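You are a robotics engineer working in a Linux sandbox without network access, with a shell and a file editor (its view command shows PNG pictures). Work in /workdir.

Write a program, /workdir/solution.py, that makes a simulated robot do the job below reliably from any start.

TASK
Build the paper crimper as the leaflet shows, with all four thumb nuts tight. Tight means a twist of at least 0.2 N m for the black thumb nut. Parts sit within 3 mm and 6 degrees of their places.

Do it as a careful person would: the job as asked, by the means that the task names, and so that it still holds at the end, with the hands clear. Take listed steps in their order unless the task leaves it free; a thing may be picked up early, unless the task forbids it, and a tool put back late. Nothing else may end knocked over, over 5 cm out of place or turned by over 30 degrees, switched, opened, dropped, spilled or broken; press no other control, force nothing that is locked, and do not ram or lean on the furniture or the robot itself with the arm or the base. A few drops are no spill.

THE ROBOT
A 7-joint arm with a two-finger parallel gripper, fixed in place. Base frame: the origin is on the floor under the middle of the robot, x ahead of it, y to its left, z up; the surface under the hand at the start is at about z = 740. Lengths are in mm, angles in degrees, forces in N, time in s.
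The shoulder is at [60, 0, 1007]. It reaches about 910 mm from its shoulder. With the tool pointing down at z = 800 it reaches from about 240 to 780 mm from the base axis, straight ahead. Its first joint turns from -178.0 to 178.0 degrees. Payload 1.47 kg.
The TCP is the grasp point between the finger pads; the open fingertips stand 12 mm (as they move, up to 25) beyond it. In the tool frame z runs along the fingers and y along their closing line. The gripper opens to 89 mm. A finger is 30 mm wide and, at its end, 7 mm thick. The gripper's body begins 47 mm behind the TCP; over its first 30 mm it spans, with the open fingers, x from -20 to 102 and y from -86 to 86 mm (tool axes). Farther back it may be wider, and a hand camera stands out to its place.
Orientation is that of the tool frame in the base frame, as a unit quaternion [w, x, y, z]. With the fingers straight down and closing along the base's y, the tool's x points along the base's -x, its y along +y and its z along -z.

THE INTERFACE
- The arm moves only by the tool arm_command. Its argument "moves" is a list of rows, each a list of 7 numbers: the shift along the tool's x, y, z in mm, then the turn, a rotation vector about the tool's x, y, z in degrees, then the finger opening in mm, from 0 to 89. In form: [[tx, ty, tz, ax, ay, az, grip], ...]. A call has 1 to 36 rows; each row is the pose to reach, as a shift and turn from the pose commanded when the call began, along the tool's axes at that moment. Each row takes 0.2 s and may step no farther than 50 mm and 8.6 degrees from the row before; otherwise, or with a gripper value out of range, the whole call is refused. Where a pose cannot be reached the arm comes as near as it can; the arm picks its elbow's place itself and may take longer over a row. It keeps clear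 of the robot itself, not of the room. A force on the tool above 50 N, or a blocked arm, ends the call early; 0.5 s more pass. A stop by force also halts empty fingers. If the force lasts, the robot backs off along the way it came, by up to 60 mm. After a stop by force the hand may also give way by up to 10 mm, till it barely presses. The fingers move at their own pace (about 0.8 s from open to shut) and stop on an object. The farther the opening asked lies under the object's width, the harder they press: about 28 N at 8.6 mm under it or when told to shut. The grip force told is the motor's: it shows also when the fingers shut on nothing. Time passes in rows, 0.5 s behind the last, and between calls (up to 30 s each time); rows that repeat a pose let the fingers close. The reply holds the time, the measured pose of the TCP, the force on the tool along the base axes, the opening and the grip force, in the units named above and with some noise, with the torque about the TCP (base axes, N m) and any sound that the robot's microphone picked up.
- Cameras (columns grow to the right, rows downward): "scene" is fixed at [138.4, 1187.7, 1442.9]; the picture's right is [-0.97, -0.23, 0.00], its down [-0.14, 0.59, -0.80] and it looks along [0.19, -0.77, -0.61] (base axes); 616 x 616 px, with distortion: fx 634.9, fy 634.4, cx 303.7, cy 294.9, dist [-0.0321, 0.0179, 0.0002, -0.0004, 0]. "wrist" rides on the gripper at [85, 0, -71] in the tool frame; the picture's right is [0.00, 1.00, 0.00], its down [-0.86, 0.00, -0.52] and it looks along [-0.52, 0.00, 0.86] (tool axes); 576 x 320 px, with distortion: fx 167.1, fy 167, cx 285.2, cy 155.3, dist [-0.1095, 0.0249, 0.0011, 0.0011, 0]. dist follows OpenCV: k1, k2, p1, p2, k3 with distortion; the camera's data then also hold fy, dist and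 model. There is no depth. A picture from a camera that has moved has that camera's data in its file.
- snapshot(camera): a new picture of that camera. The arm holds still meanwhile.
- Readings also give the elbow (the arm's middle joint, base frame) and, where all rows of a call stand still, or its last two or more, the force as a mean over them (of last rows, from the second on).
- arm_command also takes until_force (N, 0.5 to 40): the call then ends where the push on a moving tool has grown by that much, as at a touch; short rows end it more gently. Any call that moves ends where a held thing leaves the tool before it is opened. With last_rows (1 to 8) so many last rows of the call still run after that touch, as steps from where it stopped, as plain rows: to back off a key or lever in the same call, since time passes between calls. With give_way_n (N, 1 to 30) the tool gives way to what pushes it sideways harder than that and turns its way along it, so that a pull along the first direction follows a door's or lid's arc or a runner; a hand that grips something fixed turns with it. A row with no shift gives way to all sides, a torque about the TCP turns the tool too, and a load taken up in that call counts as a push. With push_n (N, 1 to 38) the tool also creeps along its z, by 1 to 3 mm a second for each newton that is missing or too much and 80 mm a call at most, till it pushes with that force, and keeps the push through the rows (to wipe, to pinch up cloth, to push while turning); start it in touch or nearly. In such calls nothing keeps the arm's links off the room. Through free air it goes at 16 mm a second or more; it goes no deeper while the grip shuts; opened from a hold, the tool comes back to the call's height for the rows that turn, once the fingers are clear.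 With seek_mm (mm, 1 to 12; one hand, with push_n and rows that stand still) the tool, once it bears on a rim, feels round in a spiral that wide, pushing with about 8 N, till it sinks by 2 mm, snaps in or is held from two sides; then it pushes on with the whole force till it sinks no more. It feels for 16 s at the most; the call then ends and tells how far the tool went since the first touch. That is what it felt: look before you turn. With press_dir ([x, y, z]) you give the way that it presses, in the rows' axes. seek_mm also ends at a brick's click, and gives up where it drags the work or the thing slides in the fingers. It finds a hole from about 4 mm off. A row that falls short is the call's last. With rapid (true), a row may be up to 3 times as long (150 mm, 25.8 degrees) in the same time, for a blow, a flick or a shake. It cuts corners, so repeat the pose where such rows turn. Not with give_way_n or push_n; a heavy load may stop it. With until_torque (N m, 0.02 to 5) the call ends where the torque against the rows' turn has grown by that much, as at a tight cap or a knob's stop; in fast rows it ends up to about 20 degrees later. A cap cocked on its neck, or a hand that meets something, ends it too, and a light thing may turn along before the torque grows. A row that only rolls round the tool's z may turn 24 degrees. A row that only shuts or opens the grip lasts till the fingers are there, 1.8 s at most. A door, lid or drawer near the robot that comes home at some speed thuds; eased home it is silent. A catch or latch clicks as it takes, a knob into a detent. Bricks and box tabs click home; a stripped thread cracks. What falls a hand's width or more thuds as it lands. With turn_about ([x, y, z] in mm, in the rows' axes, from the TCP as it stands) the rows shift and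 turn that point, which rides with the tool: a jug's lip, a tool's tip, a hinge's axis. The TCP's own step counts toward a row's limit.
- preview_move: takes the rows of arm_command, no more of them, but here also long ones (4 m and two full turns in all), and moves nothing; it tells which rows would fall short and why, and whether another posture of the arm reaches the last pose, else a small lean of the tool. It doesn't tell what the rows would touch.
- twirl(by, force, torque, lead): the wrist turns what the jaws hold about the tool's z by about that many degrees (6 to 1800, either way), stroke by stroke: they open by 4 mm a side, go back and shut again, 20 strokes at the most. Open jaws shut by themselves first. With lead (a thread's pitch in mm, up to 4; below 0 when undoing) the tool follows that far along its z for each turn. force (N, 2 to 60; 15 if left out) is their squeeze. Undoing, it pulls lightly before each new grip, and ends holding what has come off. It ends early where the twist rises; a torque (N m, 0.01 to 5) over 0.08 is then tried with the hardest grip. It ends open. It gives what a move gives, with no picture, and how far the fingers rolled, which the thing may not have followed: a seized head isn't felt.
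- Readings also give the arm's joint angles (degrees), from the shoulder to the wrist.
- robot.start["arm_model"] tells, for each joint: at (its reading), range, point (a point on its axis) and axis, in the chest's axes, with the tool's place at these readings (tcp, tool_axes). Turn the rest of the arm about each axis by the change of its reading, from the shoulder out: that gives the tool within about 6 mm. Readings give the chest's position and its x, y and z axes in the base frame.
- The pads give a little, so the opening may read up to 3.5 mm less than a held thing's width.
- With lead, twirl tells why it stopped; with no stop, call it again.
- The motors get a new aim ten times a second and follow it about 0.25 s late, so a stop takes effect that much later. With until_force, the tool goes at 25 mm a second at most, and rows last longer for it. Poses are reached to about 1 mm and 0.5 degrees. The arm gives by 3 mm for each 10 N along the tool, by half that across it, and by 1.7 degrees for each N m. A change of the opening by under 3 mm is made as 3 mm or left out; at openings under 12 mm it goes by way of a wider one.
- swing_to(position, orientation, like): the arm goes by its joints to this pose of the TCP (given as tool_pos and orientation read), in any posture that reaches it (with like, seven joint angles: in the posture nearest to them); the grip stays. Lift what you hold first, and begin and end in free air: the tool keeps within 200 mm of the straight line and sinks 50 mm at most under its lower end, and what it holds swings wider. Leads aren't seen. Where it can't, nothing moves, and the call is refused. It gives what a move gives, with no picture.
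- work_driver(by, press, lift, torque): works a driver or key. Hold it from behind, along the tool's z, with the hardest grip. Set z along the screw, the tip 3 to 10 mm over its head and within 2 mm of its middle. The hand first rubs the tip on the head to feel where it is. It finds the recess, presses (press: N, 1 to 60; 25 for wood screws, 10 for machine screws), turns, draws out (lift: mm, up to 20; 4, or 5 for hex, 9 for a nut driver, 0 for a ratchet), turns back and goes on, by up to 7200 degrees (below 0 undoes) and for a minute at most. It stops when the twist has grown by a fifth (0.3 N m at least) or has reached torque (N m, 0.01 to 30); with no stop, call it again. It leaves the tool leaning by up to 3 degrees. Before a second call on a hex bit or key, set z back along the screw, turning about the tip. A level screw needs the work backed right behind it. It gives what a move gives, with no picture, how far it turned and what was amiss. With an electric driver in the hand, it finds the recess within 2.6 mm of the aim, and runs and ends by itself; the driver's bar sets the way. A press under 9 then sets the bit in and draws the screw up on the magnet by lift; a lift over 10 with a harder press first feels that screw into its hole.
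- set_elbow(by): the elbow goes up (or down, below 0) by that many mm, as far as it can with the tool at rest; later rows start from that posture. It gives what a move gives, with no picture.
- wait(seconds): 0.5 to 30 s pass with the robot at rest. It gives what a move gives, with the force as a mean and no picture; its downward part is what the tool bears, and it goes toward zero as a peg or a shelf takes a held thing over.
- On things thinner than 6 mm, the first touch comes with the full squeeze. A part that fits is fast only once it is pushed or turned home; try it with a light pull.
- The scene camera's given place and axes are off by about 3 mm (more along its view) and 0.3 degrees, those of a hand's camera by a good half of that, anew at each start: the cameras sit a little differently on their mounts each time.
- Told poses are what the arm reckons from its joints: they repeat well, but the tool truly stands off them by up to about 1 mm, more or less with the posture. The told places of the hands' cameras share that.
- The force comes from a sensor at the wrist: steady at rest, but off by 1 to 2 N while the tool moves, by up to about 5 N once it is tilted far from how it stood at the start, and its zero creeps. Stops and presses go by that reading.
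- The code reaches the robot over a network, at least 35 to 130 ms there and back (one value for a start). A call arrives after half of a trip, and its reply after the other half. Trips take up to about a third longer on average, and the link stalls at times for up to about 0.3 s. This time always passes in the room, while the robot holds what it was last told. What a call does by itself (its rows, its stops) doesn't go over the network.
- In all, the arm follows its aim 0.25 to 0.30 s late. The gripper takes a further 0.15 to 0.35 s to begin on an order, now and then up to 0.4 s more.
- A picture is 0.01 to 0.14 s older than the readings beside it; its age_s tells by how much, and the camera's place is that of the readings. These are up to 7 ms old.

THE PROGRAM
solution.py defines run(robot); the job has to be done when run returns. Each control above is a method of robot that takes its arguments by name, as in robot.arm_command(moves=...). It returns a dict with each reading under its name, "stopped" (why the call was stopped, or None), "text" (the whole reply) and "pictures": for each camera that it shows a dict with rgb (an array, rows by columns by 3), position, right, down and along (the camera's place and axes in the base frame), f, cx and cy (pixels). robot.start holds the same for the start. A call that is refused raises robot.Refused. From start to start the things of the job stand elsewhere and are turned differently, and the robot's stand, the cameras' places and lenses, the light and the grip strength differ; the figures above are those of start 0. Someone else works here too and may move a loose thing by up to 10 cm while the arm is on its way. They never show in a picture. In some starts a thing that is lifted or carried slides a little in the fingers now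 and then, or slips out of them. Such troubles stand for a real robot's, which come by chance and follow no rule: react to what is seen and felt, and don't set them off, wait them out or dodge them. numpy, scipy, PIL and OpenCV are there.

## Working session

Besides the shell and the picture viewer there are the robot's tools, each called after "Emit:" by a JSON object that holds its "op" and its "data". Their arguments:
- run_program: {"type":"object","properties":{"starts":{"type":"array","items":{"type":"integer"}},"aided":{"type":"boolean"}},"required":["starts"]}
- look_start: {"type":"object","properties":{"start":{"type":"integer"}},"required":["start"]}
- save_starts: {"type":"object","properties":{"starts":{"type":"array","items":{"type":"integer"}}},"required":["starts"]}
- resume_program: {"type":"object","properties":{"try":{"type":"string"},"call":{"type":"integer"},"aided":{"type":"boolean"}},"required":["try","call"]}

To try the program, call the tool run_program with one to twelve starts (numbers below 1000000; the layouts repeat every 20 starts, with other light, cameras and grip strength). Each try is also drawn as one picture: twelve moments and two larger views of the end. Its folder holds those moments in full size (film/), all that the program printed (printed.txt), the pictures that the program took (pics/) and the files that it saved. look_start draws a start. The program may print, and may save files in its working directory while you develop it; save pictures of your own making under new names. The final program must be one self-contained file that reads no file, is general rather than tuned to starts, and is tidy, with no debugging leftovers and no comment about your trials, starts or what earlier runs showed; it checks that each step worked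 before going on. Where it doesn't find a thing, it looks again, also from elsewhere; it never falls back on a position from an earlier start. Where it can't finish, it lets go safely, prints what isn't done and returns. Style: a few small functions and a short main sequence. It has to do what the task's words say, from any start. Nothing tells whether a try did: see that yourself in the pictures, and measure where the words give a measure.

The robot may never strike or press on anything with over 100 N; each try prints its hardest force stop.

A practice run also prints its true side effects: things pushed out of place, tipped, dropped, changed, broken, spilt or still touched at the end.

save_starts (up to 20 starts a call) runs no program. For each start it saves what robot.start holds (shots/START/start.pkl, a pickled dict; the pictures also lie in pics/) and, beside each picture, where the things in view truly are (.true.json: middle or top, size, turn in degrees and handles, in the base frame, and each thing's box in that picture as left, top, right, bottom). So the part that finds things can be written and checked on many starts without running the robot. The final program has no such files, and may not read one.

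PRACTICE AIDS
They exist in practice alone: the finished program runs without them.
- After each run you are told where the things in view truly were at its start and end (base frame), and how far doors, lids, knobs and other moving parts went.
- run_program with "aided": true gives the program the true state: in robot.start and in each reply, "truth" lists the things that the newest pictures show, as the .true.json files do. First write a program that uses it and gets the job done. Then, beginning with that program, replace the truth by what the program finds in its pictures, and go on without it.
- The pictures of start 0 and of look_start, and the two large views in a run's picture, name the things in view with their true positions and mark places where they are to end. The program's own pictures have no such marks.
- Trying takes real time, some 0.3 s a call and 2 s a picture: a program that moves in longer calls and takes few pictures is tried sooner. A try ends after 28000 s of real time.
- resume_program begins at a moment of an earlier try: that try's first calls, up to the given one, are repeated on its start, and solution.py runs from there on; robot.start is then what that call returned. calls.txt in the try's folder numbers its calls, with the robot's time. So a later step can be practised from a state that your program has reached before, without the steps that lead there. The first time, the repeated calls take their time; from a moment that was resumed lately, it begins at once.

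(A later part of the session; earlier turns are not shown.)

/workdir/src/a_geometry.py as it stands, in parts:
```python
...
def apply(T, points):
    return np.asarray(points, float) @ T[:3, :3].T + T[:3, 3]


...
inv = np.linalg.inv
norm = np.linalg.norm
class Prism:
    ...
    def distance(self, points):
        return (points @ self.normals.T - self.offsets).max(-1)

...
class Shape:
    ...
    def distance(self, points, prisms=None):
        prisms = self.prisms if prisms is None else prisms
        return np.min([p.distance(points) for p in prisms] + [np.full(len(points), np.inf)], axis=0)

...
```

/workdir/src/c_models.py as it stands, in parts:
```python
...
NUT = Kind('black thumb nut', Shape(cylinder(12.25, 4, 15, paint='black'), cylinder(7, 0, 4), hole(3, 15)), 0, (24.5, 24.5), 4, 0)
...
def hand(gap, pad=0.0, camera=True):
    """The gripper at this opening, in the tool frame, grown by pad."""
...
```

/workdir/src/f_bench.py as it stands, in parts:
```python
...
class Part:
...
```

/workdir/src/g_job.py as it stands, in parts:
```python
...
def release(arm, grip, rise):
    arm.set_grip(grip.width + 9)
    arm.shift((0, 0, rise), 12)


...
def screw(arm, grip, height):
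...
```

```bash
cd /workdir && cat mk.sh && wc -l src/*.py && cat src/a_geometry.py src/b_vision.py
```

```text
cd /workdir; cat src/[a-g]_*.py > solution.py; [ "$1" = final ] || cat src/z_debug.py >> solution.py; [ -n "$2" ] && cat $2 >> solution.py; python3 -c "import ast;ast.parse(open('solution.py').read())"
  139 src/a_geometry.py
  101 src/b_vision.py
   73 src/c_models.py
  105 src/d_arm.py
   80 src/e_find.py
  110 src/f_bench.py
  225 src/g_job.py
   35 src/x_exp.py
   56 src/z_debug.py
  924 total
import itertools
from dataclasses import dataclass

import cv2
import numpy as np
from scipy.spatial.transform import Rotation


# ---------------------------------------------------------------- poses and shapes

def pose(shift=(0, 0, 0), turn=(0, 0, 0)):
    """A 4x4 pose from a shift in mm and a rotation vector in degrees."""
    T = np.eye(4)
    T[:3, :3] = Rotation.from_rotvec(np.array(turn, float), degrees=True).as_matrix()
    T[:3, 3] = shift
    return T


def flat(x, y, z, yaw=0.0):
    return pose((x, y, z), (0, 0, yaw))


def twist(T):
    """The shift and the rotation vector of a pose, as six numbers."""
    return np.r_[T[:3, 3], Rotation.from_matrix(T[:3, :3]).as_rotvec(degrees=True)]


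def apply(T, points):
    return np.asarray(points, float) @ T[:3, :3].T + T[:3, 3]


def heading(v):
    return np.degrees(np.arctan2(v[1], v[0]))


def wrap(angle, period=360.0):
    return (angle + period / 2) % period - period / 2


def unit(v):
    return v / np.maximum(np.linalg.norm(v, axis=-1, keepdims=True), 1e-9)


inv = np.linalg.inv
norm = np.linalg.norm


class Prism:
    """A convex prism over an anticlockwise outline, with points sampled on its edges and faces."""

    def __init__(self, outline, z0, z1, place=np.eye(4), smooth=False, paint=None):
        a = np.array(outline, float)
        b = np.roll(a, -1, 0)
        self.paint = paint
        out = unit(np.c_[(b - a)[:, 1], (a - b)[:, 0], np.zeros(len(a))])
        up = np.array([0, 0, 1.0])
        self.normals = np.vstack([out, up, -up]) @ place[:3, :3].T
        self.offsets = np.r_[(out[:, :2] * a).sum(1), z1, -z0] + self.normals @ place[:3, 3]
        edges, faces = [], []
        for i in range(len(a)):
            lines = [(np.r_[a[i], z1], np.r_[b[i], z1], up, False), (np.r_[a[i], z0], np.r_[b[i], z0], -up, False),
                     (np.r_[a[i], z0], np.r_[a[i], z1], out[i - 1], smooth)]
            for p, q, other, soft in lines:
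                for s in spread(norm(q - p), 1.5) if norm(q - p) > 0.2 else []:
                    edges.append(np.r_[p + s * (q - p), unit(q - p), out[i], other, soft])
            for s, t in itertools.product(spread(norm(b[i] - a[i]), 4), spread(z1 - z0, 4)):
                faces.append(np.r_[a[i] + s * (b[i] - a[i]), z0 + t * (z1 - z0), out[i]])
        low, size = a.min(0), np.ptp(a, axis=0)
        for st in itertools.product(spread(size[0], 4), spread(size[1], 4)):
            p = low + st * size
            if (((p - a) * out[:, :2]).sum(1) < 0).all():
                faces += [np.r_[p, z1, up], np.r_[p, z0, -up]]
        self.edges, self.faces = np.array(edges), np.array(faces)
        for table in (self.edges, self.faces):
            table[:, :3] = apply(place, table[:, :3])
            for k in range(3, table.shape[1] - 2, 3):
                table[:, k:k + 3] = table[:, k:k + 3] @ place[:3, :3].T

    def distance(self, points):
        return (points @ self.normals.T - self.offsets).max(-1)

    def hides(self, points, eye):
        """Whether the prism lies between each of the points and the eye."""
        outside = points @ self.normals.T - self.offsets + 0.02
        closing = (points - eye) @ self.normals.T
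        cross = outside / np.where(np.abs(closing) < 1e-9, 1e-9, closing)
        enter = np.where(closing > -1e-9, cross, 0).max(1)
        leave = np.where(closing > -1e-9, 1, cross).min(1)
        return enter < leave


def spread(length, step):
    """Evenly spread fractions of a length, about one for each step."""
    n = max(1, round(length / step))
    return (np.arange(n) + 0.5) / n


def box(x0, x1, y0, y1, z0, z1, **kw):
    return Prism([(x0, y0), (x1, y0), (x1, y1), (x0, y1)], z0, z1, **kw)


def cylinder(radius, z0, z1, x=0, y=0, **kw):
    angles = np.linspace(0, 2 * np.pi, 24 if radius < 10 else 48, endpoint=False)
    return Prism(np.c_[x + radius * np.cos(angles), y + radius * np.sin(angles)], z0, z1, smooth=True, **kw)


def hole(radius, z, x=0, y=0):
    return cylinder(radius, z + 0.06, z + 0.08, x, y)


class Shape:
    """A thing as a union of prisms."""

    def __init__(self, *prisms):
        self.prisms = prisms
        edges, faces, paints = [], [], []
        for prism in prisms:
            others = [p for p in prisms if p is not prism]
            edges.append(prism.edges[self.distance(prism.edges[:, :3], others) > 0.03])
            faces.append(prism.faces[self.distance(prism.faces[:, :3], others) > 0.1])
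            paints += [prism.paint] * len(faces[-1])
        self.edges, self.faces, self.paints = np.vstack(edges), np.vstack(faces), np.array(paints)

    def distance(self, points, prisms=None):
        prisms = self.prisms if prisms is None else prisms
        return np.min([p.distance(points) for p in prisms] + [np.full(len(points), np.inf)], axis=0)

    def hides(self, points, eye):
        return np.any([p.hides(points, eye) for p in self.prisms], axis=0)

    def outline(self, eye):
        """The edge points, with their tangents, that are seen from the eye."""
        e = self.edges
        first, second = [((eye - e[:, :3]) * e[:, k:k + 3]).sum(1) > 0 for k in (6, 9)]
        e = e[np.where(e[:, 12] > 0, first ^ second, first | second)]
        e = e[~self.hides(e[:, :3], eye)]
        return e[:, :3], e[:, 3:6]


# ---------------------------------------------------------------- pictures

class View:
    """A picture with its camera's pose, and the shapes that are known to block its sight."""

    def __init__(self, picture, camera, blockers=()):
        self.rgb = picture['rgb'].astype(np.float32)
        self.camera, self.blockers = camera, list(blockers)
        self.focal = np.array([picture['f'], picture.get('fy', picture['f'])])
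        self.middle = np.array([picture['cx'], picture['cy']])
        self.dist = np.array(picture.get('dist', np.zeros(5)), float)

    @property
    def eye(self):
        return self.camera[:3, 3]

    def project(self, points):
        q = (points - self.eye) @ self.camera[:3, :3]
        depth = np.maximum(q[..., 2], 1e-3)
        x, y = np.clip(q[..., 0] / depth, -9, 9), np.clip(q[..., 1] / depth, -9, 9)
        k1, k2, p1, p2, k3 = self.dist
        r = x * x + y * y
        s = 1 + r * (k1 + r * (k2 + r * k3))
        bent = np.stack([x * s + 2 * p1 * x * y + p2 * (r + 2 * x * x), y * s + p1 * (r + 2 * y * y) + 2 * p2 * x * y], -1)
        return bent * self.focal + self.middle

    def sees(self, points, margin=4):
        uv = self.project(points)
        seen = ((uv > margin) & (uv < np.array(self.rgb.shape[1::-1]) - 1 - margin)).all(-1)
        for shape, T in self.blockers:
            back = inv(T)
            seen[seen] = ~shape.hides(apply(back, points[seen]), apply(back, self.eye))
        return seen


def sample(image, uv):
    uv = uv.astype(np.float32)
    return cv2.remap(image, uv[..., 0], uv[..., 1], cv2.INTER_CUBIC, borderMode=cv2.BORDER_REPLICATE)


def match_edges(view, shape, T, reach):
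    """Model edge points, their normals in the picture, where the picture's edge lies and how sharp it is."""
    points, tangents = shape.outline(apply(inv(T), view.eye))
    uv = view.project(apply(T, points))
    along = unit(view.project(apply(T, points + 0.1 * tangents)) - uv)
    across = along[:, ::-1] * [1, -1]
    gap = uv[:, None] - uv
    sideways, lengthways = np.abs((gap * across[:, None]).sum(-1)), np.abs((gap * along[:, None]).sum(-1))
    crowded = ((lengthways < 1.2) & (sideways > 0.35) & (sideways < 2.6)).any(1)
    keep = view.sees(apply(T, points)) & ~crowded
    points, uv, along, across = points[keep], uv[keep], along[keep], across[keep]
    if not len(points):
        return points, across, uv, np.zeros(0)
    steps = np.arange(-reach - 1, reach + 1.01, 0.25)
    line = uv[:, None] + steps[:, None] * across[:, None]
    profile = np.mean([sample(view.rgb, line + s * along[:, None]) for s in (-0.8, 0, 0.8)], axis=0)
    slope = norm(profile[:, 6:] - profile[:, :-6], axis=-1)
    level = profile.mean(-1)
    mid, steps = slope[:, 1:-1], steps[4:-4]
    peak = (mid >= slope[:, :-2]) & (mid > slope[:, 2:])
    best = (peak * np.sqrt(mid) * np.exp(-0.5 * (steps / reach) ** 2)).argmax(1)
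    rows = np.arange(len(best))
    before, top, after = (slope[rows, best + k] for k in range(3))
    offset = steps[best] + 0.25 * np.clip(0.5 * (before - after) / np.minimum(before - 2 * top + after, -1e-6), -1, 1)
    sharpness = peak[rows, best] * np.clip((top - 4) / (8 + 0.12 * level.min(1)), 0, 1)
    return points, across, uv + offset[:, None] * across, sharpness


def solve(misfit, x, sigma, scale):
    """Robust Gauss-Newton steps on misfit(x), in pixels with weights, under a prior of zero mean."""
    for _ in range(3):
        r, weight = misfit(x)
        J = np.array([(misfit(x + 0.01 * e)[0] - r) / 0.01 for e in np.eye(len(x))]).T
        w = weight / (1 + (r / scale) ** 2) ** 2 / scale ** 2 / 4
        prior = 1 / np.square(sigma)
        x = x - np.linalg.solve(J.T @ (J * w[:, None]) + np.diag(prior), J.T @ (w * r) + prior * x)
    return x


def edge_misfit(views, matches, T):
    errors = [((view.project(apply(T, p)) - uv) * n).sum(1) for view, (p, n, uv, _) in zip(views, matches)]
    return np.concatenate(errors), np.concatenate([m[3] for m in matches])


def agreement(errors, weights):
    return (weights * (np.abs(errors) < 0.6)).sum() / max(len(errors), 10)


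def refine(view, shape, T, sigma, frame=None, reaches=(3, 2, 1.5)):
    """The pose near T that fits the edges best, and the share of edges that agree; sigma holds in the frame."""
    frame = T if frame is None else frame
    x = np.zeros(6)

    def moved(x):
        return frame @ pose(x[:3], x[3:]) @ inv(frame) @ T
    for reach in reaches:
        matches = [match_edges(view, shape, moved(x), reach)]
        x = solve(lambda x: edge_misfit([view], matches, moved(x)), x, sigma, reach / 3)
    return moved(x), agreement(*edge_misfit([view], matches, moved(x)))
```

```bash
cd /workdir && cat src/c_models.py src/d_arm.py src/e_find.py
```

```text
# ---------------------------------------------------------------- the kit and the hand

TABLE = 740.3
PLATE = 14.0
ROD_TOP = 131.5
RODS = [(x, y) for y in (-68, 68) for x in (-26, 26)]
ALONG_Y = pose(turn=(-90, 0, 0))


def side_block(height, paint, notched):
    spans = [(-37, -6, height), (-6, 6, height - 5), (6, 37, height)] if notched else [(-37, 37, height)]
    return Shape(*[box(a, b, -11, 11, 0, h, paint=paint) for a, b, h in spans], hole(3.7, height, 26), hole(3.7, height, -26))


def roller(*knob):
    return Shape(cylinder(15, -55, 55, place=ALONG_Y, paint='grey'), cylinder(5, -82, 82, place=ALONG_Y), *knob)


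@dataclass(frozen=True, eq=False)
class Kind:
    name: str
    shape: Shape
    rest: float
    widths: tuple
    tip: float
    period: float


BLACK = Kind('black side block', side_block(26, 'black', True), 0, (22, 74), 17, 180)
WHITE = Kind('white side block', side_block(31, 'grey', True), 0, (22, 74), 22, 180)
TEAL = Kind('teal side block', side_block(28, 'teal', False), 0, (22, 74), 19, 180)
KNOB = Kind('knob roller', roller(cylinder(18.6, -103, -89, place=ALONG_Y, paint='red')), 25, (None, 30), -8, 360)
PLAIN = Kind('plain roller', roller(), 25, (None, 30), -8, 180)
FEED = Kind('feed block', Shape(box(-35, 35, -22, 22, 0, 40, paint='wood'), box(-35, 35, 22, 26, 0, 45, paint='wood'),
                                box(-35, 35, -26, -22, 0, 45, paint='wood')), 0, (52, 70), 22, 180)
BUFFER = Kind('yellow buffer', Shape(cylinder(9, 0, 14, paint='yellow'), hole(3.6, 14)), 0, (18, 18), 3, 0)
BRIDGE = Kind('crimper bridge', Shape(box(-13, 13, -57, 57, 0, 8, paint='grey'), box(-37, 37, 57, 79, 0, 9, paint='grey'),
                              box(-37, 37, -79, -57, 0, 9, paint='grey'), *[hole(3.9, 9, *rod) for rod in RODS]),
              0, (None, 26), 2, 180)
NUT = Kind('black thumb nut', Shape(cylinder(12.25, 4, 15, paint='black'), cylinder(7, 0, 4), hole(3, 15)), 0, (24.5, 24.5), 4, 0)
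BASE = Kind('base', Shape(box(-95, 95, -110, 110, 0, 11.6, paint='navy'), *[cylinder(2.9, 11.6, ROD_TOP - 1, *rod) for rod in RODS]),
            0, (), 0, 180)
KINDS = [KNOB, PLAIN, BRIDGE, FEED, WHITE, TEAL, BLACK, NUT, BUFFER]

REST = Shape(box(-17, 17, -76, 76, -25, -20), box(-17, 17, 62, 76, -20, 2), box(-17, 17, -76, -62, -20, 2))
LEAFLET = Shape(Prism([(0, 195), (255, 365), (0, 400)], -270, 270, place=pose(turn=-120 * unit(np.ones(3)))))
STEPS = ([(BLACK, (0, y, PLATE)) for y in (-68, 68)] + [(KNOB, (0, 0, PLATE + 26))] +
         [(WHITE, (0, y, PLATE + 26)) for y in (-68, 68)] + [(PLAIN, (0, 0, PLATE + 57))] +
         [(TEAL, (0, y, PLATE + 57)) for y in (-68, 68)] + [(FEED, (x, 0, PLATE)) for x in (55, -55)] +
         [(BUFFER, (*rod, PLATE + 85)) for rod in RODS] + [(BRIDGE, (0, 0, PLATE + 99))] +
         [(NUT, (*rod, PLATE + 108)) for rod in RODS])

SHOULDER = np.array([60.0, 0.0, 1007.0])
MOUNT = pose((85.1, 0, -70.5), (0, -31.15, 0)) @ pose(turn=(0, 0, 90))
DOWN = pose(turn=(180, 0, 0))


def fingertip(gap):
    """How far the fingertips stand beyond the TCP."""
    return np.sqrt(55 ** 2 - (gap / 2 - 9) ** 2) - 30


def hand(gap, pad=0.0, camera=True):
    """The gripper at this opening, in the tool frame, grown by pad."""
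    tip, inner = fingertip(gap), gap / 2
    spans = [(-28, 28, -52, 52, -150, -47), (-54, -28, -17, 17, -117, -81)] + [(74, 110, -13, 13, -100, -65)] * camera
    for side in (1, -1):
        for half, thick, z0, z1 in [(15, 7, tip - 10, tip), (15, 14, tip - 42, tip - 10), (15, 22, -60, tip - 42),
                                    (7, 42 + (89 - gap) / 7, -75, tip - 55)]:
            spans.append((-half, half, *sorted([side * inner, side * (inner + thick)]), z0, z1))
    return Shape(*[box(*(np.array(span) + pad * np.array([-1, 1] * 3))) for span in spans])


# ---------------------------------------------------------------- the arm

class Arm:
    """Moves the tool to poses in the base frame and takes calibrated pictures."""

    def __init__(self, robot):
        self.robot, self.mount, self.grip = robot, MOUNT, 89.0
        self.take(robot.start)

    def take(self, reply):
        w, x, y, z = reply['orientation']
        self.reply, self.gap = reply, reply['finger_gap']
        self.pose = pose(reply['tool_pos'], Rotation.from_quat([x, y, z, w]).as_rotvec(degrees=True))
        return reply['stopped']

    def rows(self, path):
        back = inv(self.pose)
        return [[*map(float, twist(back @ T)), float(self.grip)] for T in path]

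    def follow(self, path, **options):
        """Goes through the poses, one for each row; returns why it stopped, or None."""
        for k in range(0, len(path), 36):
            stopped = self.take(self.robot.arm_command(moves=self.rows(path[k:k + 36]), **options))
            if stopped:
                return stopped
        return None

    def move(self, target, step=30, **options):
        return self.follow(line(self.pose, target, step), **options)

    def shift(self, by, step=30, **options):
        return self.move(pose(by) @ self.pose, step, **options)

    def settle(self, target):
        """Comes down on the target until the joints' friction no longer leaves the tool beside it."""
        above = pose((0, 0, 6)) @ target
        for _ in range(5):
            self.follow(line(self.pose, above, 10) + line(above, target, 3))
            error = twist(inv(target) @ self.pose)
            if norm(error[:2]) < 0.35 and norm(error[3:]) < 0.3:
                return

    def travel(self, target, height):
        """Goes up to a height, across, and down to the target."""
        path, corners = [], [within_reach(T, max(height, T[2, 3])) for T in (self.pose, target)]
        path += line(self.pose, corners[0], 25)
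        path += [within_reach(T, T[2, 3]) for T in line(*corners, 40)]
        path += line(corners[1], target, 20)
        return self.follow(path)

        self.grip = opening
        return self.follow([self.pose] * 2)

    def look(self):
        picture = self.robot.snapshot(camera='wrist')['pictures']['wrist']
        self.pose = camera_pose(picture) @ inv(MOUNT)
        return View(picture, self.pose @ self.mount, [(hand(self.gap, 1.2, camera=False), self.pose)])


def camera_pose(picture):
    axes = Rotation.from_matrix(np.array([picture['right'], picture['down'], picture['along']]).T)
    return pose(picture['position'], axes.as_rotvec(degrees=True))


def wrist_roll(T):
    """The hand camera's heading from the arm's own, which is nearly the last joint's angle."""
    return wrap(heading(T[:3, 0]) - heading(T[:3, 3] - SHOULDER))


def stretch(T):
    """How far the wrist stands from the shoulder."""
    flange = T[:3, 3] - 247 * T[:3, 2] - SHOULDER
    along = flange @ T[:3, 2]
    return np.hypot(along, norm(flange - along * T[:3, 2]) - 76)


def reachable(T):
    return 152 < stretch(T) < 643 and abs(wrist_roll(T)) < 150


def within_reach(T, height):
    """The pose at this height, drawn in or pushed out till the arm reaches it with ease."""
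    T = pose((0, 0, height - T[2, 3])) @ T
    outward = unit((T[:3, 3] - SHOULDER) * [1, 1, 0])
    while stretch(T) > 640 and norm((T[:3, 3] - SHOULDER)[:2]) > 400:
        T = pose(-4 * outward) @ T
    while norm((T[:3, 3] - 247 * T[:3, 2] - SHOULDER)[:2]) < 230:
        T = pose(4 * outward) @ T
    return T


def line(start, end, step):
    """Poses from start to end on a straight line, rolling the way that the wrist allows."""
    turn = wrist_roll(end) - wrist_roll(start) + wrap(heading(end[:3, 3] - SHOULDER) - heading(start[:3, 3] - SHOULDER))
    rest = twist(inv(flat(0, 0, 0, turn) @ start) @ end)[3:]
    shift = end[:3, 3] - start[:3, 3]
    n = int(max(1, np.ceil(norm(shift) / step), np.ceil((abs(turn) + norm(rest)) / 8)))
    path = []
    for s in np.arange(1, n + 1) / n:
        path.append(flat(0, 0, 0, s * turn) @ start @ pose(turn=s * rest))
        path[-1][:3, 3] = start[:3, 3] + s * shift
    return path


# ---------------------------------------------------------------- finding things on the table

CELL = 2.0
ON_TABLE = (5, 5, 0.01, 0.01, 0.01, 6)


def hull(points):
    return cv2.convexHull(np.round(points * 8).astype(np.int32))


def paint_masks(view, table_points):
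    """Where the picture shows each paint, judged against the colour of the table."""
    free = np.ones(view.rgb.shape[:2], np.uint8)
    for shape, T in view.blockers:
        for prism in shape.prisms:
            points = apply(T, prism.edges[:, :3])
            points = points[(points - view.eye) @ view.camera[:3, 2] > 5]
            if len(points):
                cv2.fillConvexPoly(free, hull(view.project(points)), 0, shift=3)
    table = np.median(sample(view.rgb, view.project(table_points[view.sees(table_points)])[None])[0], axis=0)
    r, g, b = cv2.split(np.log((cv2.GaussianBlur(view.rgb, (0, 0), 0.6) + 2) / (table + 2)))
    red, blue, cool, dark = r - g, b - g, b - r, g < np.log(0.56)
    plain = np.abs(red) < 0.35
    masks = {'navy': dark & plain & (cool > 0.29), 'black': dark & plain & (cool > -0.15) & (cool < 0.36),
             'grey': ~dark & plain & (cool > 0.075), 'wood': plain & (cool < -0.17) & (blue > -0.45),
             'yellow': plain & (blue < -0.38), 'teal': red < -0.4, 'red': red > 0.4, 'table': ~dark & (np.abs(cool) < 0.075)}
    return {paint: (mask * free).astype(np.float32) for paint, mask in masks.items()}


def templates(shape, T, eye, level, half):
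    """Weights for the paints of a shape as it appears, seen from the eye, on the plane z = level."""
    def draw(points):
        points = apply(T, points)
        seen = eye[:2] + (points[:, :2] - eye[:2]) * ((eye[2] - level) / (eye[2] - points[:, 2:]))
        return cv2.fillConvexPoly(np.zeros((2 * half + 1,) * 2, np.uint8), hull((seen - T[:2, 3]) / CELL + half), 1, shift=3)
    whole, tops = 0, {}
    for prism in (p for p in shape.prisms if p.paint):
        whole = whole | draw(prism.edges[:, :3])
        upward = prism.faces[prism.faces[:, 3:] @ T[2, :3] > 0.5, :3]
        tops[prism.paint] = tops.get(prism.paint, 0) | draw(upward)
    ring = cv2.dilate(whole, np.ones((7, 7))) - whole
    weights = {paint: top / top.sum() / len(tops) for paint, top in tops.items()}
    main = shape.prisms[0].paint
    weights[main] = weights[main] - ring / ring.sum()
    return {paint: w.astype(np.float32) for paint, w in weights.items()}


def candidates(view, masks, kind, area):
    """Scores and poses at which the paints of a kind match, within area(points)."""
    rest = pose((0, 0, kind.rest))
    body = apply(rest, kind.shape.faces[kind.shape.paints != None, :3])  # noqa: E711
    level = TABLE + body[:, 2].max()
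    half = int((norm(body[:, :2], axis=1).max() + body[:, 2].max() + 12) / CELL)
    span = min(1.5 * (view.eye[2] - level), 1100) + half * CELL
    centre = view.eye[:2] + view.camera[:2, 2] * min(view.eye[2] - level, 900)
    xs, ys = (np.arange(c - span, c + span, CELL) for c in centre)
    grid = np.stack([*np.meshgrid(xs, ys), np.full((len(ys), len(xs)), level)], -1)
    uv = view.project(grid).astype(np.float32)
    maps = {p: cv2.remap(masks[p], uv, None, cv2.INTER_LINEAR) for p in set(kind.shape.paints) - {None}}
    blobs = ((maps[kind.shape.prisms[0].paint] > 0.5) & area(grid)).astype(np.uint8)
    top_cells = (kind.shape.faces[kind.shape.paints != None, 5] > 0.5).sum() * (3 / CELL) ** 2  # noqa: E711
    found = []
    for x, y, w, h, cells in cv2.connectedComponentsWithStats(blobs)[2][1:]:
        if cells < 0.5 * top_cells:
            continue
        window = np.s_[y:y + h + 2 * half, x:x + w + 2 * half]
        crops = {p: cv2.copyMakeBorder(m, *[half] * 4, cv2.BORDER_CONSTANT)[window] for p, m in maps.items()}
        best = (0, None)
        for yaw in np.arange(0, max(kind.period, 1), np.clip(300 / half, 4, 10)):
            T = flat(xs[x + w // 2], ys[y + h // 2], TABLE, yaw) @ rest
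            score = sum(cv2.matchTemplate(crops[p], weights, cv2.TM_CCORR)
                        for p, weights in templates(kind.shape, T, view.eye, level, half).items())
            i, j = np.unravel_index(score.argmax(), score.shape)
            if score[i, j] > best[0]:
                best = (score[i, j], flat(xs[x + j], ys[y + i], TABLE, yaw) @ rest)
        if best[0] > 0.5:
            found.append(best)
    return sorted(found, key=lambda c: -c[0])
```

```bash
cd /workdir && cat src/f_bench.py src/g_job.py src/z_debug.py
```

```text
# ---------------------------------------------------------------- what is known of the bench

class Trouble(Exception):
    """A step cannot be done."""


@dataclass(eq=False)
class Part:
    kind: Kind
    pose: np.ndarray


def separation(shape, T, other, U):
    """About the least distance between two shapes; below zero where they overlap."""
    if norm((T - U)[:2, 3]) > 600:
        return 99.0
    there = inv(U) @ T
    return min(other.distance(apply(there, shape.faces[:, :3])).min(), shape.distance(apply(inv(there), other.faces[:, :3])).min())


class Bench:
    """The base, the parts built onto it, and the loose parts as last seen."""

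    def __init__(self, base):
        self.base, self.built, self.loose, self.rests = base, [], [], {}

    def fixtures(self):
        return [(BASE.shape, self.base), (LEAFLET, self.base)] + [(p.kind.shape, p.pose) for p in self.built]

    def obstacles(self, but=None):
        return (self.fixtures() + [(REST, T) for T in self.rests.values()] +
                [(p.kind.shape, p.pose) for p in self.loose if p is not but])

    def masks(self, view):
        view.blockers += self.fixtures()
        return paint_masks(view, apply(self.base, np.mgrid[-200:181:20, -600:601:20, :1].reshape(3, -1).T))

    def scan(self, view):
        """Notes the loose parts that the view shows whole, and returns them."""
        masks, back, seen = self.masks(view), inv(self.base), []

        def area(points):
            x, y, _ = np.moveaxis(apply(back, points), -1, 0)
            steep = norm(points[..., :2] - view.eye[:2], axis=-1) < 1.5 * (view.eye[2] - TABLE)
            return steep & (np.abs(x) < 360) & (np.abs(y) < 750) & (norm(points[..., :2], axis=-1) > 170)
        for rank, kind in enumerate(KINDS):
            if sum(p.kind is kind for p in self.built) == sum(k is kind for k, _ in STEPS):
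                continue
            for score, T in candidates(view, masks, kind, area):
                outline = apply(T, kind.shape.faces[kind.shape.faces[:, 5] > 0.5, :3] * [1.2, 1.1, 1])
                if score < (0.68 if kind.rest else 0.8) or view.sees(outline).mean() < 0.97:
                    continue
                clash = [p for p in self.loose if separation(kind.shape, T, p.kind.shape, p.pose) < -2]
                if any(p in seen or (KINDS.index(p.kind) < rank and p.kind.shape.prisms[0].paint == kind.shape.prisms[0].paint)
                       for p in clash):
                    continue
                seen.append(Part(kind, T))
                self.loose = [p for p in self.loose if p not in clash] + seen[-1:]
                if kind.rest:
                    self.rests[kind] = T
        return seen


def find_base(arm):
    """The rough pose of the base, with its x pointing away from the robot."""
    for attempt in range(4):
        picture = arm.robot.snapshot(camera='scene')['pictures']['scene']
        for view in (View(picture, camera_pose(picture)), arm.look()):
            aim = view.eye + view.camera[:3, 2] * (TABLE - view.eye[2]) / view.camera[2, 2]
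            masks = paint_masks(view, aim + np.mgrid[-300:301:20, -300:301:20, :1].reshape(3, -1).T)
            for score, T in candidates(view, masks, BASE, lambda p: np.abs(norm(p[..., :2], axis=-1) - 550) < 350):
                if score > 0.7:
                    return T if T[:2, 0] @ T[:2, 3] > 0 else T @ flat(0, 0, 0, 180)
        arm.travel(pose(SHOULDER * [1, 1, 0]) @ flat(0, 0, 0, 60 - 40 * attempt) @ flat(400, 0, 1030, 120) @ DOWN, 1030)
    raise Trouble('the base was not found')


def calibrate(arm, base):
    """Looks at the base from four sides; fits the hand camera's mount and returns the base's exact pose."""
    views, tools = [], []
    for roll, height in [(135, 215), (45, 175), (-45, 215), (-135, 175)]:
        side = heading(base[:3, 3] - SHOULDER) + roll
        arm.travel(within_reach(flat(*base[:2, 3], TABLE, side) @ pose((-25, 0, 0)) @ DOWN, TABLE + height), TABLE + 175)
        views.append(arm.look())
        tools.append(arm.pose)
    x = np.zeros(10)

    def placed(x):
        for view, tool in zip(views, tools):
            view.camera = tool @ MOUNT @ pose(x[4:7], x[7:])
        return base @ flat(*x[:4])
    for reach in (14, 8, 4, 2, 1.5):
        T = placed(x)
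        matches = [match_edges(view, BASE.shape, T, reach) for view in views]
        x = solve(lambda x: edge_misfit(views, matches, placed(x)), x, (20, 20, 0.1, 5, 2, 2, 2, 0.4, 0.4, 0.4), reach / 3)
    if agreement(*edge_misfit(views, matches, placed(x))) < 0.3:
        raise Trouble('the base could not be measured')
    arm.mount = MOUNT @ pose(x[4:7], x[7:])
    return placed(x)


def survey(arm, bench, spots):
    """Looks down on these spots, given in the base's axes."""
    for x, y in spots:
        spot = apply(bench.base, (x, y, 0))
        side = min((heading(bench.base[:3, 0]) + k for k in (0, 180)), key=lambda a: abs(wrap(a - heading(spot - SHOULDER))))
        arm.travel(within_reach(flat(*spot, side) @ DOWN, TABLE + 250), TABLE + 200)
        bench.scan(arm.look())


# ---------------------------------------------------------------- picking up

OVER_RODS = TABLE + ROD_TOP + 15
IN_HAND = (1.5, 0.4, 0.5, 0.2, 2, 0.3)


@dataclass
class Grip:
    """The tool's pose in a part's frame; a plain grip is one that the part can be built in with."""
    tool: np.ndarray
    width: float
    lean: float
    plain: bool


def grips(kind):
    for side in range(0, 360, 90 if kind.period else 15):
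        width = kind.widths[side // 90 % 2]
        if width is None:
            continue
        if kind.rest:
            for lean in (0, 18, -18, 36, -36):
                yield Grip(flat(0, 0, 0, side) @ pose(turn=(lean, 0, 0)) @ pose((0, 0, fingertip(width) + kind.tip)) @ DOWN,
                           width, abs(lean), True)
            continue
        for lean in (0, 10, -10, 20, -20, 30, 40, 50):
            corner = 15 * np.clip(lean / 30, -1, 1)
            low = kind.tip if lean == 0 else max(2, kind.tip - 10)
            tool = flat(0, 0, low, side) @ pose(turn=(0, -lean, 0)) @ pose((corner, 0, fingertip(width))) @ DOWN
            yield Grip(tool, width, abs(lean), lean == 0 and width == min(w for w in kind.widths if w))


def clearance(gap, tool, obstacles):
    shape = hand(gap)
    return min(separation(shape, tool, other, T) for other, T in obstacles)


def choose_grip(bench, part):
    """The plainest grip that the arm reaches with room for the fingers."""
    options = [g for g in grips(part.kind) if all(reachable(pose((0, 0, up)) @ part.pose @ g.tool) for up in (0, 35))]
    options.sort(key=lambda g: (not g.plain, g.lean + g.width / 5, abs(wrist_roll(part.pose @ g.tool))))
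    near = [(s, T) for s, T in bench.obstacles(part) if s is LEAFLET or norm((T - part.pose)[:2, 3]) < 280]
    for needed in (3, 0):
        for grip in options:
            if clearance(grip.width + 12, part.pose @ grip.tool, near) > needed:
                return grip
    return None


def nearest(parts, kind, T):
    return min((p for p in parts if p.kind is kind), key=lambda p: norm((p.pose - T)[:2, 3]), default=None)


def approach(arm, bench, part):
    """Brings the open fingers just over the part; returns the part as last seen and its grip, or None if it has gone."""
    for _ in range(4):
        grip = choose_grip(bench, part)
        if grip is None:
            raise Trouble(f'no way to grip the {part.kind.name}')
        arm.grip = grip.width + 12
        tool = part.pose @ grip.tool
        hover = within_reach(tool, tool[2, 3] + 55)
        if norm((hover - arm.pose)[:3, 3]) > 25 or norm(twist(inv(arm.pose) @ hover)[3:]) > 10:
            arm.travel(hover, OVER_RODS + 30)
        view = arm.look()
        again = nearest(bench.scan(view), part.kind, part.pose)
        if again is None or norm((again.pose - part.pose)[:2, 3]) > 30:
            bench.loose = [p for p in bench.loose if p is not part]
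            return None
        again.pose, quality = refine(view, part.kind.shape, again.pose, ON_TABLE)
        part, grip = again, choose_grip(bench, again)
        if grip and arm.grip == grip.width + 12 and norm(twist(inv(tool) @ part.pose @ grip.tool)[3:]) < 20:
            return part, grip
    return None


def pick(arm, bench, part):
    """Takes the part and lifts it; returns its grip as measured, or None."""
    found = approach(arm, bench, part)
    if not found:
        return None
    part, grip = found
    kind = part.kind
    arm.move(pose((0, 0, 30)) @ part.pose @ grip.tool, 10)
    part.pose, quality = refine(arm.look(), kind.shape, part.pose, ON_TABLE)
    if quality < 0.4 or arm.move(part.pose @ grip.tool, 4, until_force=6):
        arm.shift((0, 0, 30), 10)
        return None
    arm.set_grip(grip.width - 10)
    if abs(arm.gap - grip.width) > 4:
        arm.set_grip(grip.width + 12)
        arm.shift((0, 0, 30), 10)
        return None
    offset = inv(part.pose @ grip.tool) @ arm.pose
    grip.tool = grip.tool @ pose(offset[:3, 3] * [1, 0, 1], (0, twist(offset)[4], 0))
    bench.loose.remove(part)
    track(arm, kind, grip)
    arm.shift((0, 0, 35), 8)
    return grip if holding(arm, grip) else None


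def holding(arm, grip):
    return arm.gap > grip.width - 5 and arm.reply['grip_force'] > 8


def track(arm, kind, grip):
    """Measures how the part sits in the fingers; returns the view."""
    view = arm.look()
    T, quality = refine(view, kind.shape, arm.pose @ inv(grip.tool), IN_HAND, arm.pose @ pose((0, 0, 20)))
    grip.tool = inv(T) @ arm.pose
    view.blockers.append((kind.shape, T))
    return view


# ---------------------------------------------------------------- putting down

def turns(kind):
    return [flat(0, 0, 0, yaw) for yaw in np.arange(0, 360, kind.period or 90)]


def carry(arm, grip, target):
    """Carries the held part to a pose, over the rods if it has to pass them."""
    arm.travel(target @ grip.tool, OVER_RODS + 20 + grip.tool[2, 3])
    return holding(arm, grip)


def release(arm, grip, rise):
    arm.set_grip(grip.width + 9)
    arm.shift((0, 0, rise), 12)


def set_aside(arm, bench, kind, grip):
    """Puts the held part down on a free spot where it can be gripped plainly."""
    here = arm.pose @ inv(grip.tool)
    spots = [apply(bench.base, (x, y, 0)) for x in range(-150, 101, 25) for y in range(-500, 501, 25)]
    spots = [s for s in spots if 380 < norm((s - SHOULDER)[:2]) < 660]
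    obstacles = bench.obstacles()

    def merit(spot):
        room = min(shape.distance(apply(inv(T), [spot + (0, 0, 5)]))[0] for shape, T in obstacles)
        return min(room, 90) - 0.05 * norm(spot - here[:3, 3])
    for spot in sorted(spots, key=merit, reverse=True)[:30]:
        swing = heading(spot - SHOULDER) - heading(here[:3, 3] - SHOULDER)
        for yaw in (0, 30, -30, 60, -60, 90, -90):
            T = flat(*spot, heading(here[:3, 0]) + swing + yaw)
            if reachable(T @ grip.tool) and clearance(grip.width + 9, T @ grip.tool, obstacles) > 8:
                if carry(arm, grip, pose((0, 0, 20)) @ T):
                    arm.move(pose((0, 0, -4)) @ T @ grip.tool, 2, until_force=4)
                    bench.loose.append(Part(kind, T))
                    release(arm, grip, 50)
                return
    raise Trouble(f'no room to set down the {kind.name}')


def insert(arm, bench, kind, grip, seat):
    """Lowers the held part over its rods, pins or bearings; returns whether it went in."""
    seat = min((bench.base @ pose(seat) @ turn for turn in turns(kind)), key=lambda T: abs(wrist_roll(T @ grip.tool)))
    entry = {FEED: 9, KNOB: 7, PLAIN: 7}.get(kind, TABLE + ROD_TOP - seat[2, 3])
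    clear = TABLE + ROD_TOP - seat[2, 3] + (20 if kind.rest else 6)
    if not carry(arm, grip, pose((0, 0, clear)) @ seat):
        return False
    view = track(arm, kind, grip)
    check_base(view, bench)
    arm.settle(pose((0, 0, clear - 2)) @ seat @ grip.tool)
    stop = max(0, TABLE + ROD_TOP - 44 - (seat @ grip.tool)[2, 3]) if kind in (BLACK, WHITE) else 0
    def height():
        return (arm.pose @ inv(grip.tool))[2, 3] - seat[2, 3]
    if height() > entry + 10:
        arm.shift((0, 0, entry + 10 - height()), 5, until_force=6)
        arm.settle(pose((0, 0, entry + 4)) @ seat @ grip.tool)
    if kind is NUT:
        return screw(arm, grip, height)
    stopped = arm.shift((0, 0, entry - 4 - height()), 1, until_force=5)
    print('entry', round(height() - entry, 1), stopped)
    if height() > stop + 4:
        stopped = arm.shift((0, 0, stop + 4 - height()), 4, until_force=12)
    stopped = arm.shift((0, 0, (stop or -3) - height()), 1, until_force=6)
    print('seat', round(height(), 1), round(stop, 1), stopped)
    track(arm, kind, grip)
    release(arm, grip, TABLE + ROD_TOP + 35 - arm.pose[2, 3])
    bench.built.append(Part(kind, seat))
    return True


def check_base(view, bench):
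    view.blockers += bench.fixtures()[2:]
    T, q = refine(view, BASE.shape, bench.base, (1, 1, 0.3, 0.02, 0.02, 0.3), reaches=(2, 1.5))
    print('  base off', twist(inv(bench.base) @ T).round(2), round(q, 2))


def screw(arm, grip, height):
    stopped = arm.shift((0, 0, -height()), 0.7, until_force=3)
    print('nut touch', round(height(), 1), stopped)
    for _ in range(4):
        arm.take(arm.robot.twirl(by=1800, force=15, torque=0.35, lead=1.0))
        print('twirl', round(height(), 1), arm.reply['text'])
        if arm.reply['stopped']:
            break
    arm.look()
    release(arm, grip, 40)
    return True


def build(arm, bench, kind, seat):
    for attempt in range(8):
        part = nearest(bench.loose, kind, bench.base @ pose(seat))
        if part is None:
            survey(arm, bench, [(-60, -380), (-60, -130), (-60, 130), (-60, 380)])
            continue
        grip = pick(arm, bench, part)
        if grip is None:
            continue
        if not grip.plain:
            set_aside(arm, bench, kind, grip)
        elif insert(arm, bench, kind, grip, seat):
            return
    raise Trouble(f'the {kind.name} could not be built in')


def run(robot):
    arm = Arm(robot)
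    bench = Bench(calibrate(arm, find_base(arm)))
    survey(arm, bench, [(-60, -380), (-60, -130), (-60, 130), (-60, 380)])
    for kind, seat in STEPS:
        build(arm, bench, kind, seat)


# ---------------------------------------------------------------- DEBUG LAYER (not in the final program)
import pickle, time, builtins
np.set_printoptions(precision=2, suppress=True, linewidth=200)
_LOG = open('log.txt', 'w'); _S = {'n': 0, 'clock': 0, 'depth': 0}; _FITS = []
def log(*a):
    builtins.print(f"[{_S['n']} {_S['clock']:.0f}s]", *a, file=_LOG, flush=True)
def print(*a): log('P', *a)
class _Robot:
    def __init__(s, r): s.r = r; s.start = r.start; s.Refused = r.Refused
    def __getattr__(s, name):
        def call(**kw):
            out = getattr(s.r, name)(**kw); _S['n'] += 1; _S['clock'] = out.get('clock', _S['clock'])
            if 'tool_pos' in out:
                extra = [l for l in out['text'].split('\n') if l.split(':')[0] not in ('clock','tool_pos','orientation','force','moment','finger_gap','grip_force','joint angles','elbow','chest position','chest axes','mean force',"joints allow a turn about the tool's z of")]
                log('  .', name[:5], len(kw.get('moves', [])), out['tool_pos'], 'F', out['force'], 'g', out['finger_gap'], out['grip_force'], 'j', [round(j) for j in out['joint angles']], ' '.join(extra).replace("the commanded pose now lies on the row's line, as far along as the tool got",'')[:400])
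                _S['last'] = out
            elif name == 'snapshot' and kw['camera'] == 'wrist' and 'last' in _S:
                o = _S['last']; w, x, y, z = o['orientation']
                _S.setdefault('mounts', []).append(twist(inv(pose(o['tool_pos'], Rotation.from_quat([x, y, z, w]).as_rotvec(degrees=True)) @ MOUNT) @ camera_pose(out['pictures']['wrist'])))
            return out
        return call
def _fmt(v):
    if isinstance(v, np.ndarray) and v.shape == (4, 4): return f"({v[0,3]:.1f},{v[1,3]:.1f},{v[2,3]:.1f} y{heading(v[:3,0]):.1f} t{np.degrees(np.arccos(min(1,abs(v[2,2])))):.1f})"
    if isinstance(v, Kind): return v.name
    if isinstance(v, Part): return v.kind.name + _fmt(v.pose)
    if isinstance(v, Grip): return f"grip{_fmt(v.tool)} w{v.width} l{v.lean} {v.plain}"
    if isinstance(v, (list, tuple)): return '[' + ' '.join(map(_fmt, v)) + ']'
    if isinstance(v, (float, np.floating)): return f'{v:.2f}'
    if isinstance(v, (Arm, Bench, View, Shape)): return ''
    return str(v)
def _wrap(f):
    def g(*a, **k):
        log('>', f.__name__, *[_fmt(x) for x in a]); out = f(*a, **k); log('<', f.__name__, _fmt(out)); return out
    return g
for _n in 'find_base calibrate build pick set_aside insert screw survey verify'.split():
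    if _n in globals(): globals()[_n] = _wrap(globals()[_n])
_scan = Bench.scan
def _scan2(self, view, *a, **k):
    t = time.time(); out = _scan(self, view, *a, **k); log('  scan', ' '.join(f"{p.kind.name.split()[0][:3]}{p.kind.name[-3:]}({p.pose[0,3]:.0f},{p.pose[1,3]:.0f})" for p in out), f'{time.time()-t:.1f}s'); return out
Bench.scan = _scan2
_refine = refine
def refine(view, shape, T, sigma, frame=None, **k):
    U, q = _refine(view, shape, T, sigma, frame, **k); F = T if frame is None else frame
    name = next((x.name for x in KINDS + [BASE] if x.shape is shape), '?')
    log('  fit', name, 'held' if frame is not None else '', twist(inv(F) @ U @ inv(T) @ F), f'q={q:.2f}')
    _FITS.append(dict(n=_S['n'], name=name, camera=view.camera, T0=T, T=U, frame=frame, q=q, tool=view.blockers[0][1] if view.blockers else None, gap=_S['last']['finger_gap'])); return U, q
_run = run
def run(robot):
    t = time.time()
    try: _run(_Robot(robot))
    except Exception as e:
        import traceback; log(traceback.format_exc()); builtins.print('EXC', repr(e))
    finally:
        log('mount', np.mean(_S.get('mounts', [0]), axis=0), np.std(_S.get('mounts', [0]), axis=0), 'real', round(time.time() - t)); pickle.dump(_FITS, open('fits.pkl', 'wb'))
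```

```bash
cd /workdir && python3 - <<'E'
import re
def sub(f,a,b):
    s=open(f).read(); assert a in s,(f,a); open(f,'w').write(s.replace(a,b))
sub('src/a_geometry.py','import itertools\n','import functools\nimport itertools\n')
sub('src/a_geometry.py',"np.array(paints)\n","np.array(paints)\n        self.radius = norm(self.edges[:, :3], axis=1).max()\n")
sub('src/c_models.py','def hand(gap','@functools.lru_cache\ndef hand(gap')
sub('src/d_arm.py','hand(self.gap, 1.2','hand(round(self.gap), 1.2')
sub('src/f_bench.py','''    if norm((T - U)[:2, 3]) > 600:
        return 99.0
    there = inv(U) @ T
    return min(other.distance(apply(there, shape.faces[:, :3])).min(), shape.distance(apply(inv(there), other.faces[:, :3])).min())
''','''    least = 30.0
    for a, b, there in ((shape, other, inv(U) @ T), (other, shape, inv(T) @ U)):
        points = apply(there, a.faces[:, :3])
        least = b.distance(points[norm(points, axis=1) < b.radius + 30]).min(initial=least)
    return least
''')
sub('src/g_job.py',"low = kind.tip if lean == 0 else max(2, kind.tip - 10)","low = kind.tip if lean == 0 else max(3, kind.tip - 10) + (15 - abs(corner)) * abs(np.sin(np.radians(lean)))")
sub('src/g_job.py',"def screw(arm, grip, height):","def screw(arm, bench, seat, grip, height):")
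sub('src/g_job.py',"return screw(arm, grip, height)","return screw(arm, bench, seat, grip, height)")
sub('src/g_job.py',"    release(arm, grip, 40)\n","    release(arm, grip, 40)\n    bench.built.append(Part(NUT, seat))\n")
E
bash mk.sh
```

```text
(no output)
```

Emit:
{"op": "run_program", "data": {"starts": [17]}}

```text
start 17: the program ran to its end; ended at 277 s after 147 calls; force stops 0; side effects: none; picture: runs/009_start17/film.png
truly, at the start (base frame, mm): black side block middle [362.0, 582.0, 753.0], turned 108.0 degrees; black side block middle [404.0, -7.0, 753.0], turned 153.0 degrees; white side block middle [539.0, 443.0, 755.0], turned 163.0 degrees; white side block middle [348.0, -153.0, 755.0], turned 38.0 degrees; teal side block middle [291.0, 571.0, 754.0], turned 172.0 degrees; teal side block middle [242.0, -122.0, 754.0], turned 31.0 degrees; knob roller middle [484.0, -11.0, 765.0], turned -90.0 degrees; plain roller middle [486.0, 500.0, 765.0], turned -90.0 degrees; crimper bridge middle [235.0, 266.0, 744.0], turned -90.0 degrees; yellow buffer middle [420.0, 503.0, 747.0], turned 158.0 degrees; yellow buffer middle [297.0, 454.0, 747.0], turned 8.0 degrees; yellow buffer middle [318.0, -63.0, 747.0], turned 58.0 degrees; yellow buffer middle [601.0, -46.0, 747.0], turned 61.0 degrees; feed block middle [405.0, 683.0, 762.0], turned 126.0 degrees; feed block middle [435.0, -162.0, 762.0], turned 13.0 degrees; black thumb nut middle [357.0, 441.0, 747.0], turned 168.0 degrees
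truly, at the end (base frame, mm): black side block middle [430.0, 319.0, 767.0], turned 90.0 degrees; black side block middle [430.0, 182.0, 767.0], turned 90.0 degrees; white side block middle [539.0, 443.0, 755.0], turned 163.0 degrees; white side block middle [430.0, 182.0, 795.0], turned 90.0 degrees; teal side block middle [291.0, 571.0, 754.0], turned 172.0 degrees; teal side block middle [242.0, -122.0, 754.0], turned 31.0 degrees; knob roller middle [431.0, 239.0, 780.0], turned -90.0 degrees; plain roller middle [486.0, 500.0, 765.0], turned -90.0 degrees; crimper bridge middle [235.0, 266.0, 744.0], turned -90.0 degrees; yellow buffer middle [420.0, 503.0, 747.0], turned 158.0 degrees; yellow buffer middle [297.0, 454.0, 747.0], turned 8.0 degrees; yellow buffer middle [318.0, -63.0, 747.0], turned 58.0 degrees; yellow buffer middle [601.0, -46.0, 747.0], turned 61.0 degrees; feed block middle [405.0, 683.0, 762.0], turned 126.0 degrees; feed block middle [435.0, -162.0, 762.0], turned 13.0 degrees; black thumb nut middle [357.0, 441.0, 747.0], turned 168.0 degrees
EXC Trouble('the white side block could not be built in')
```

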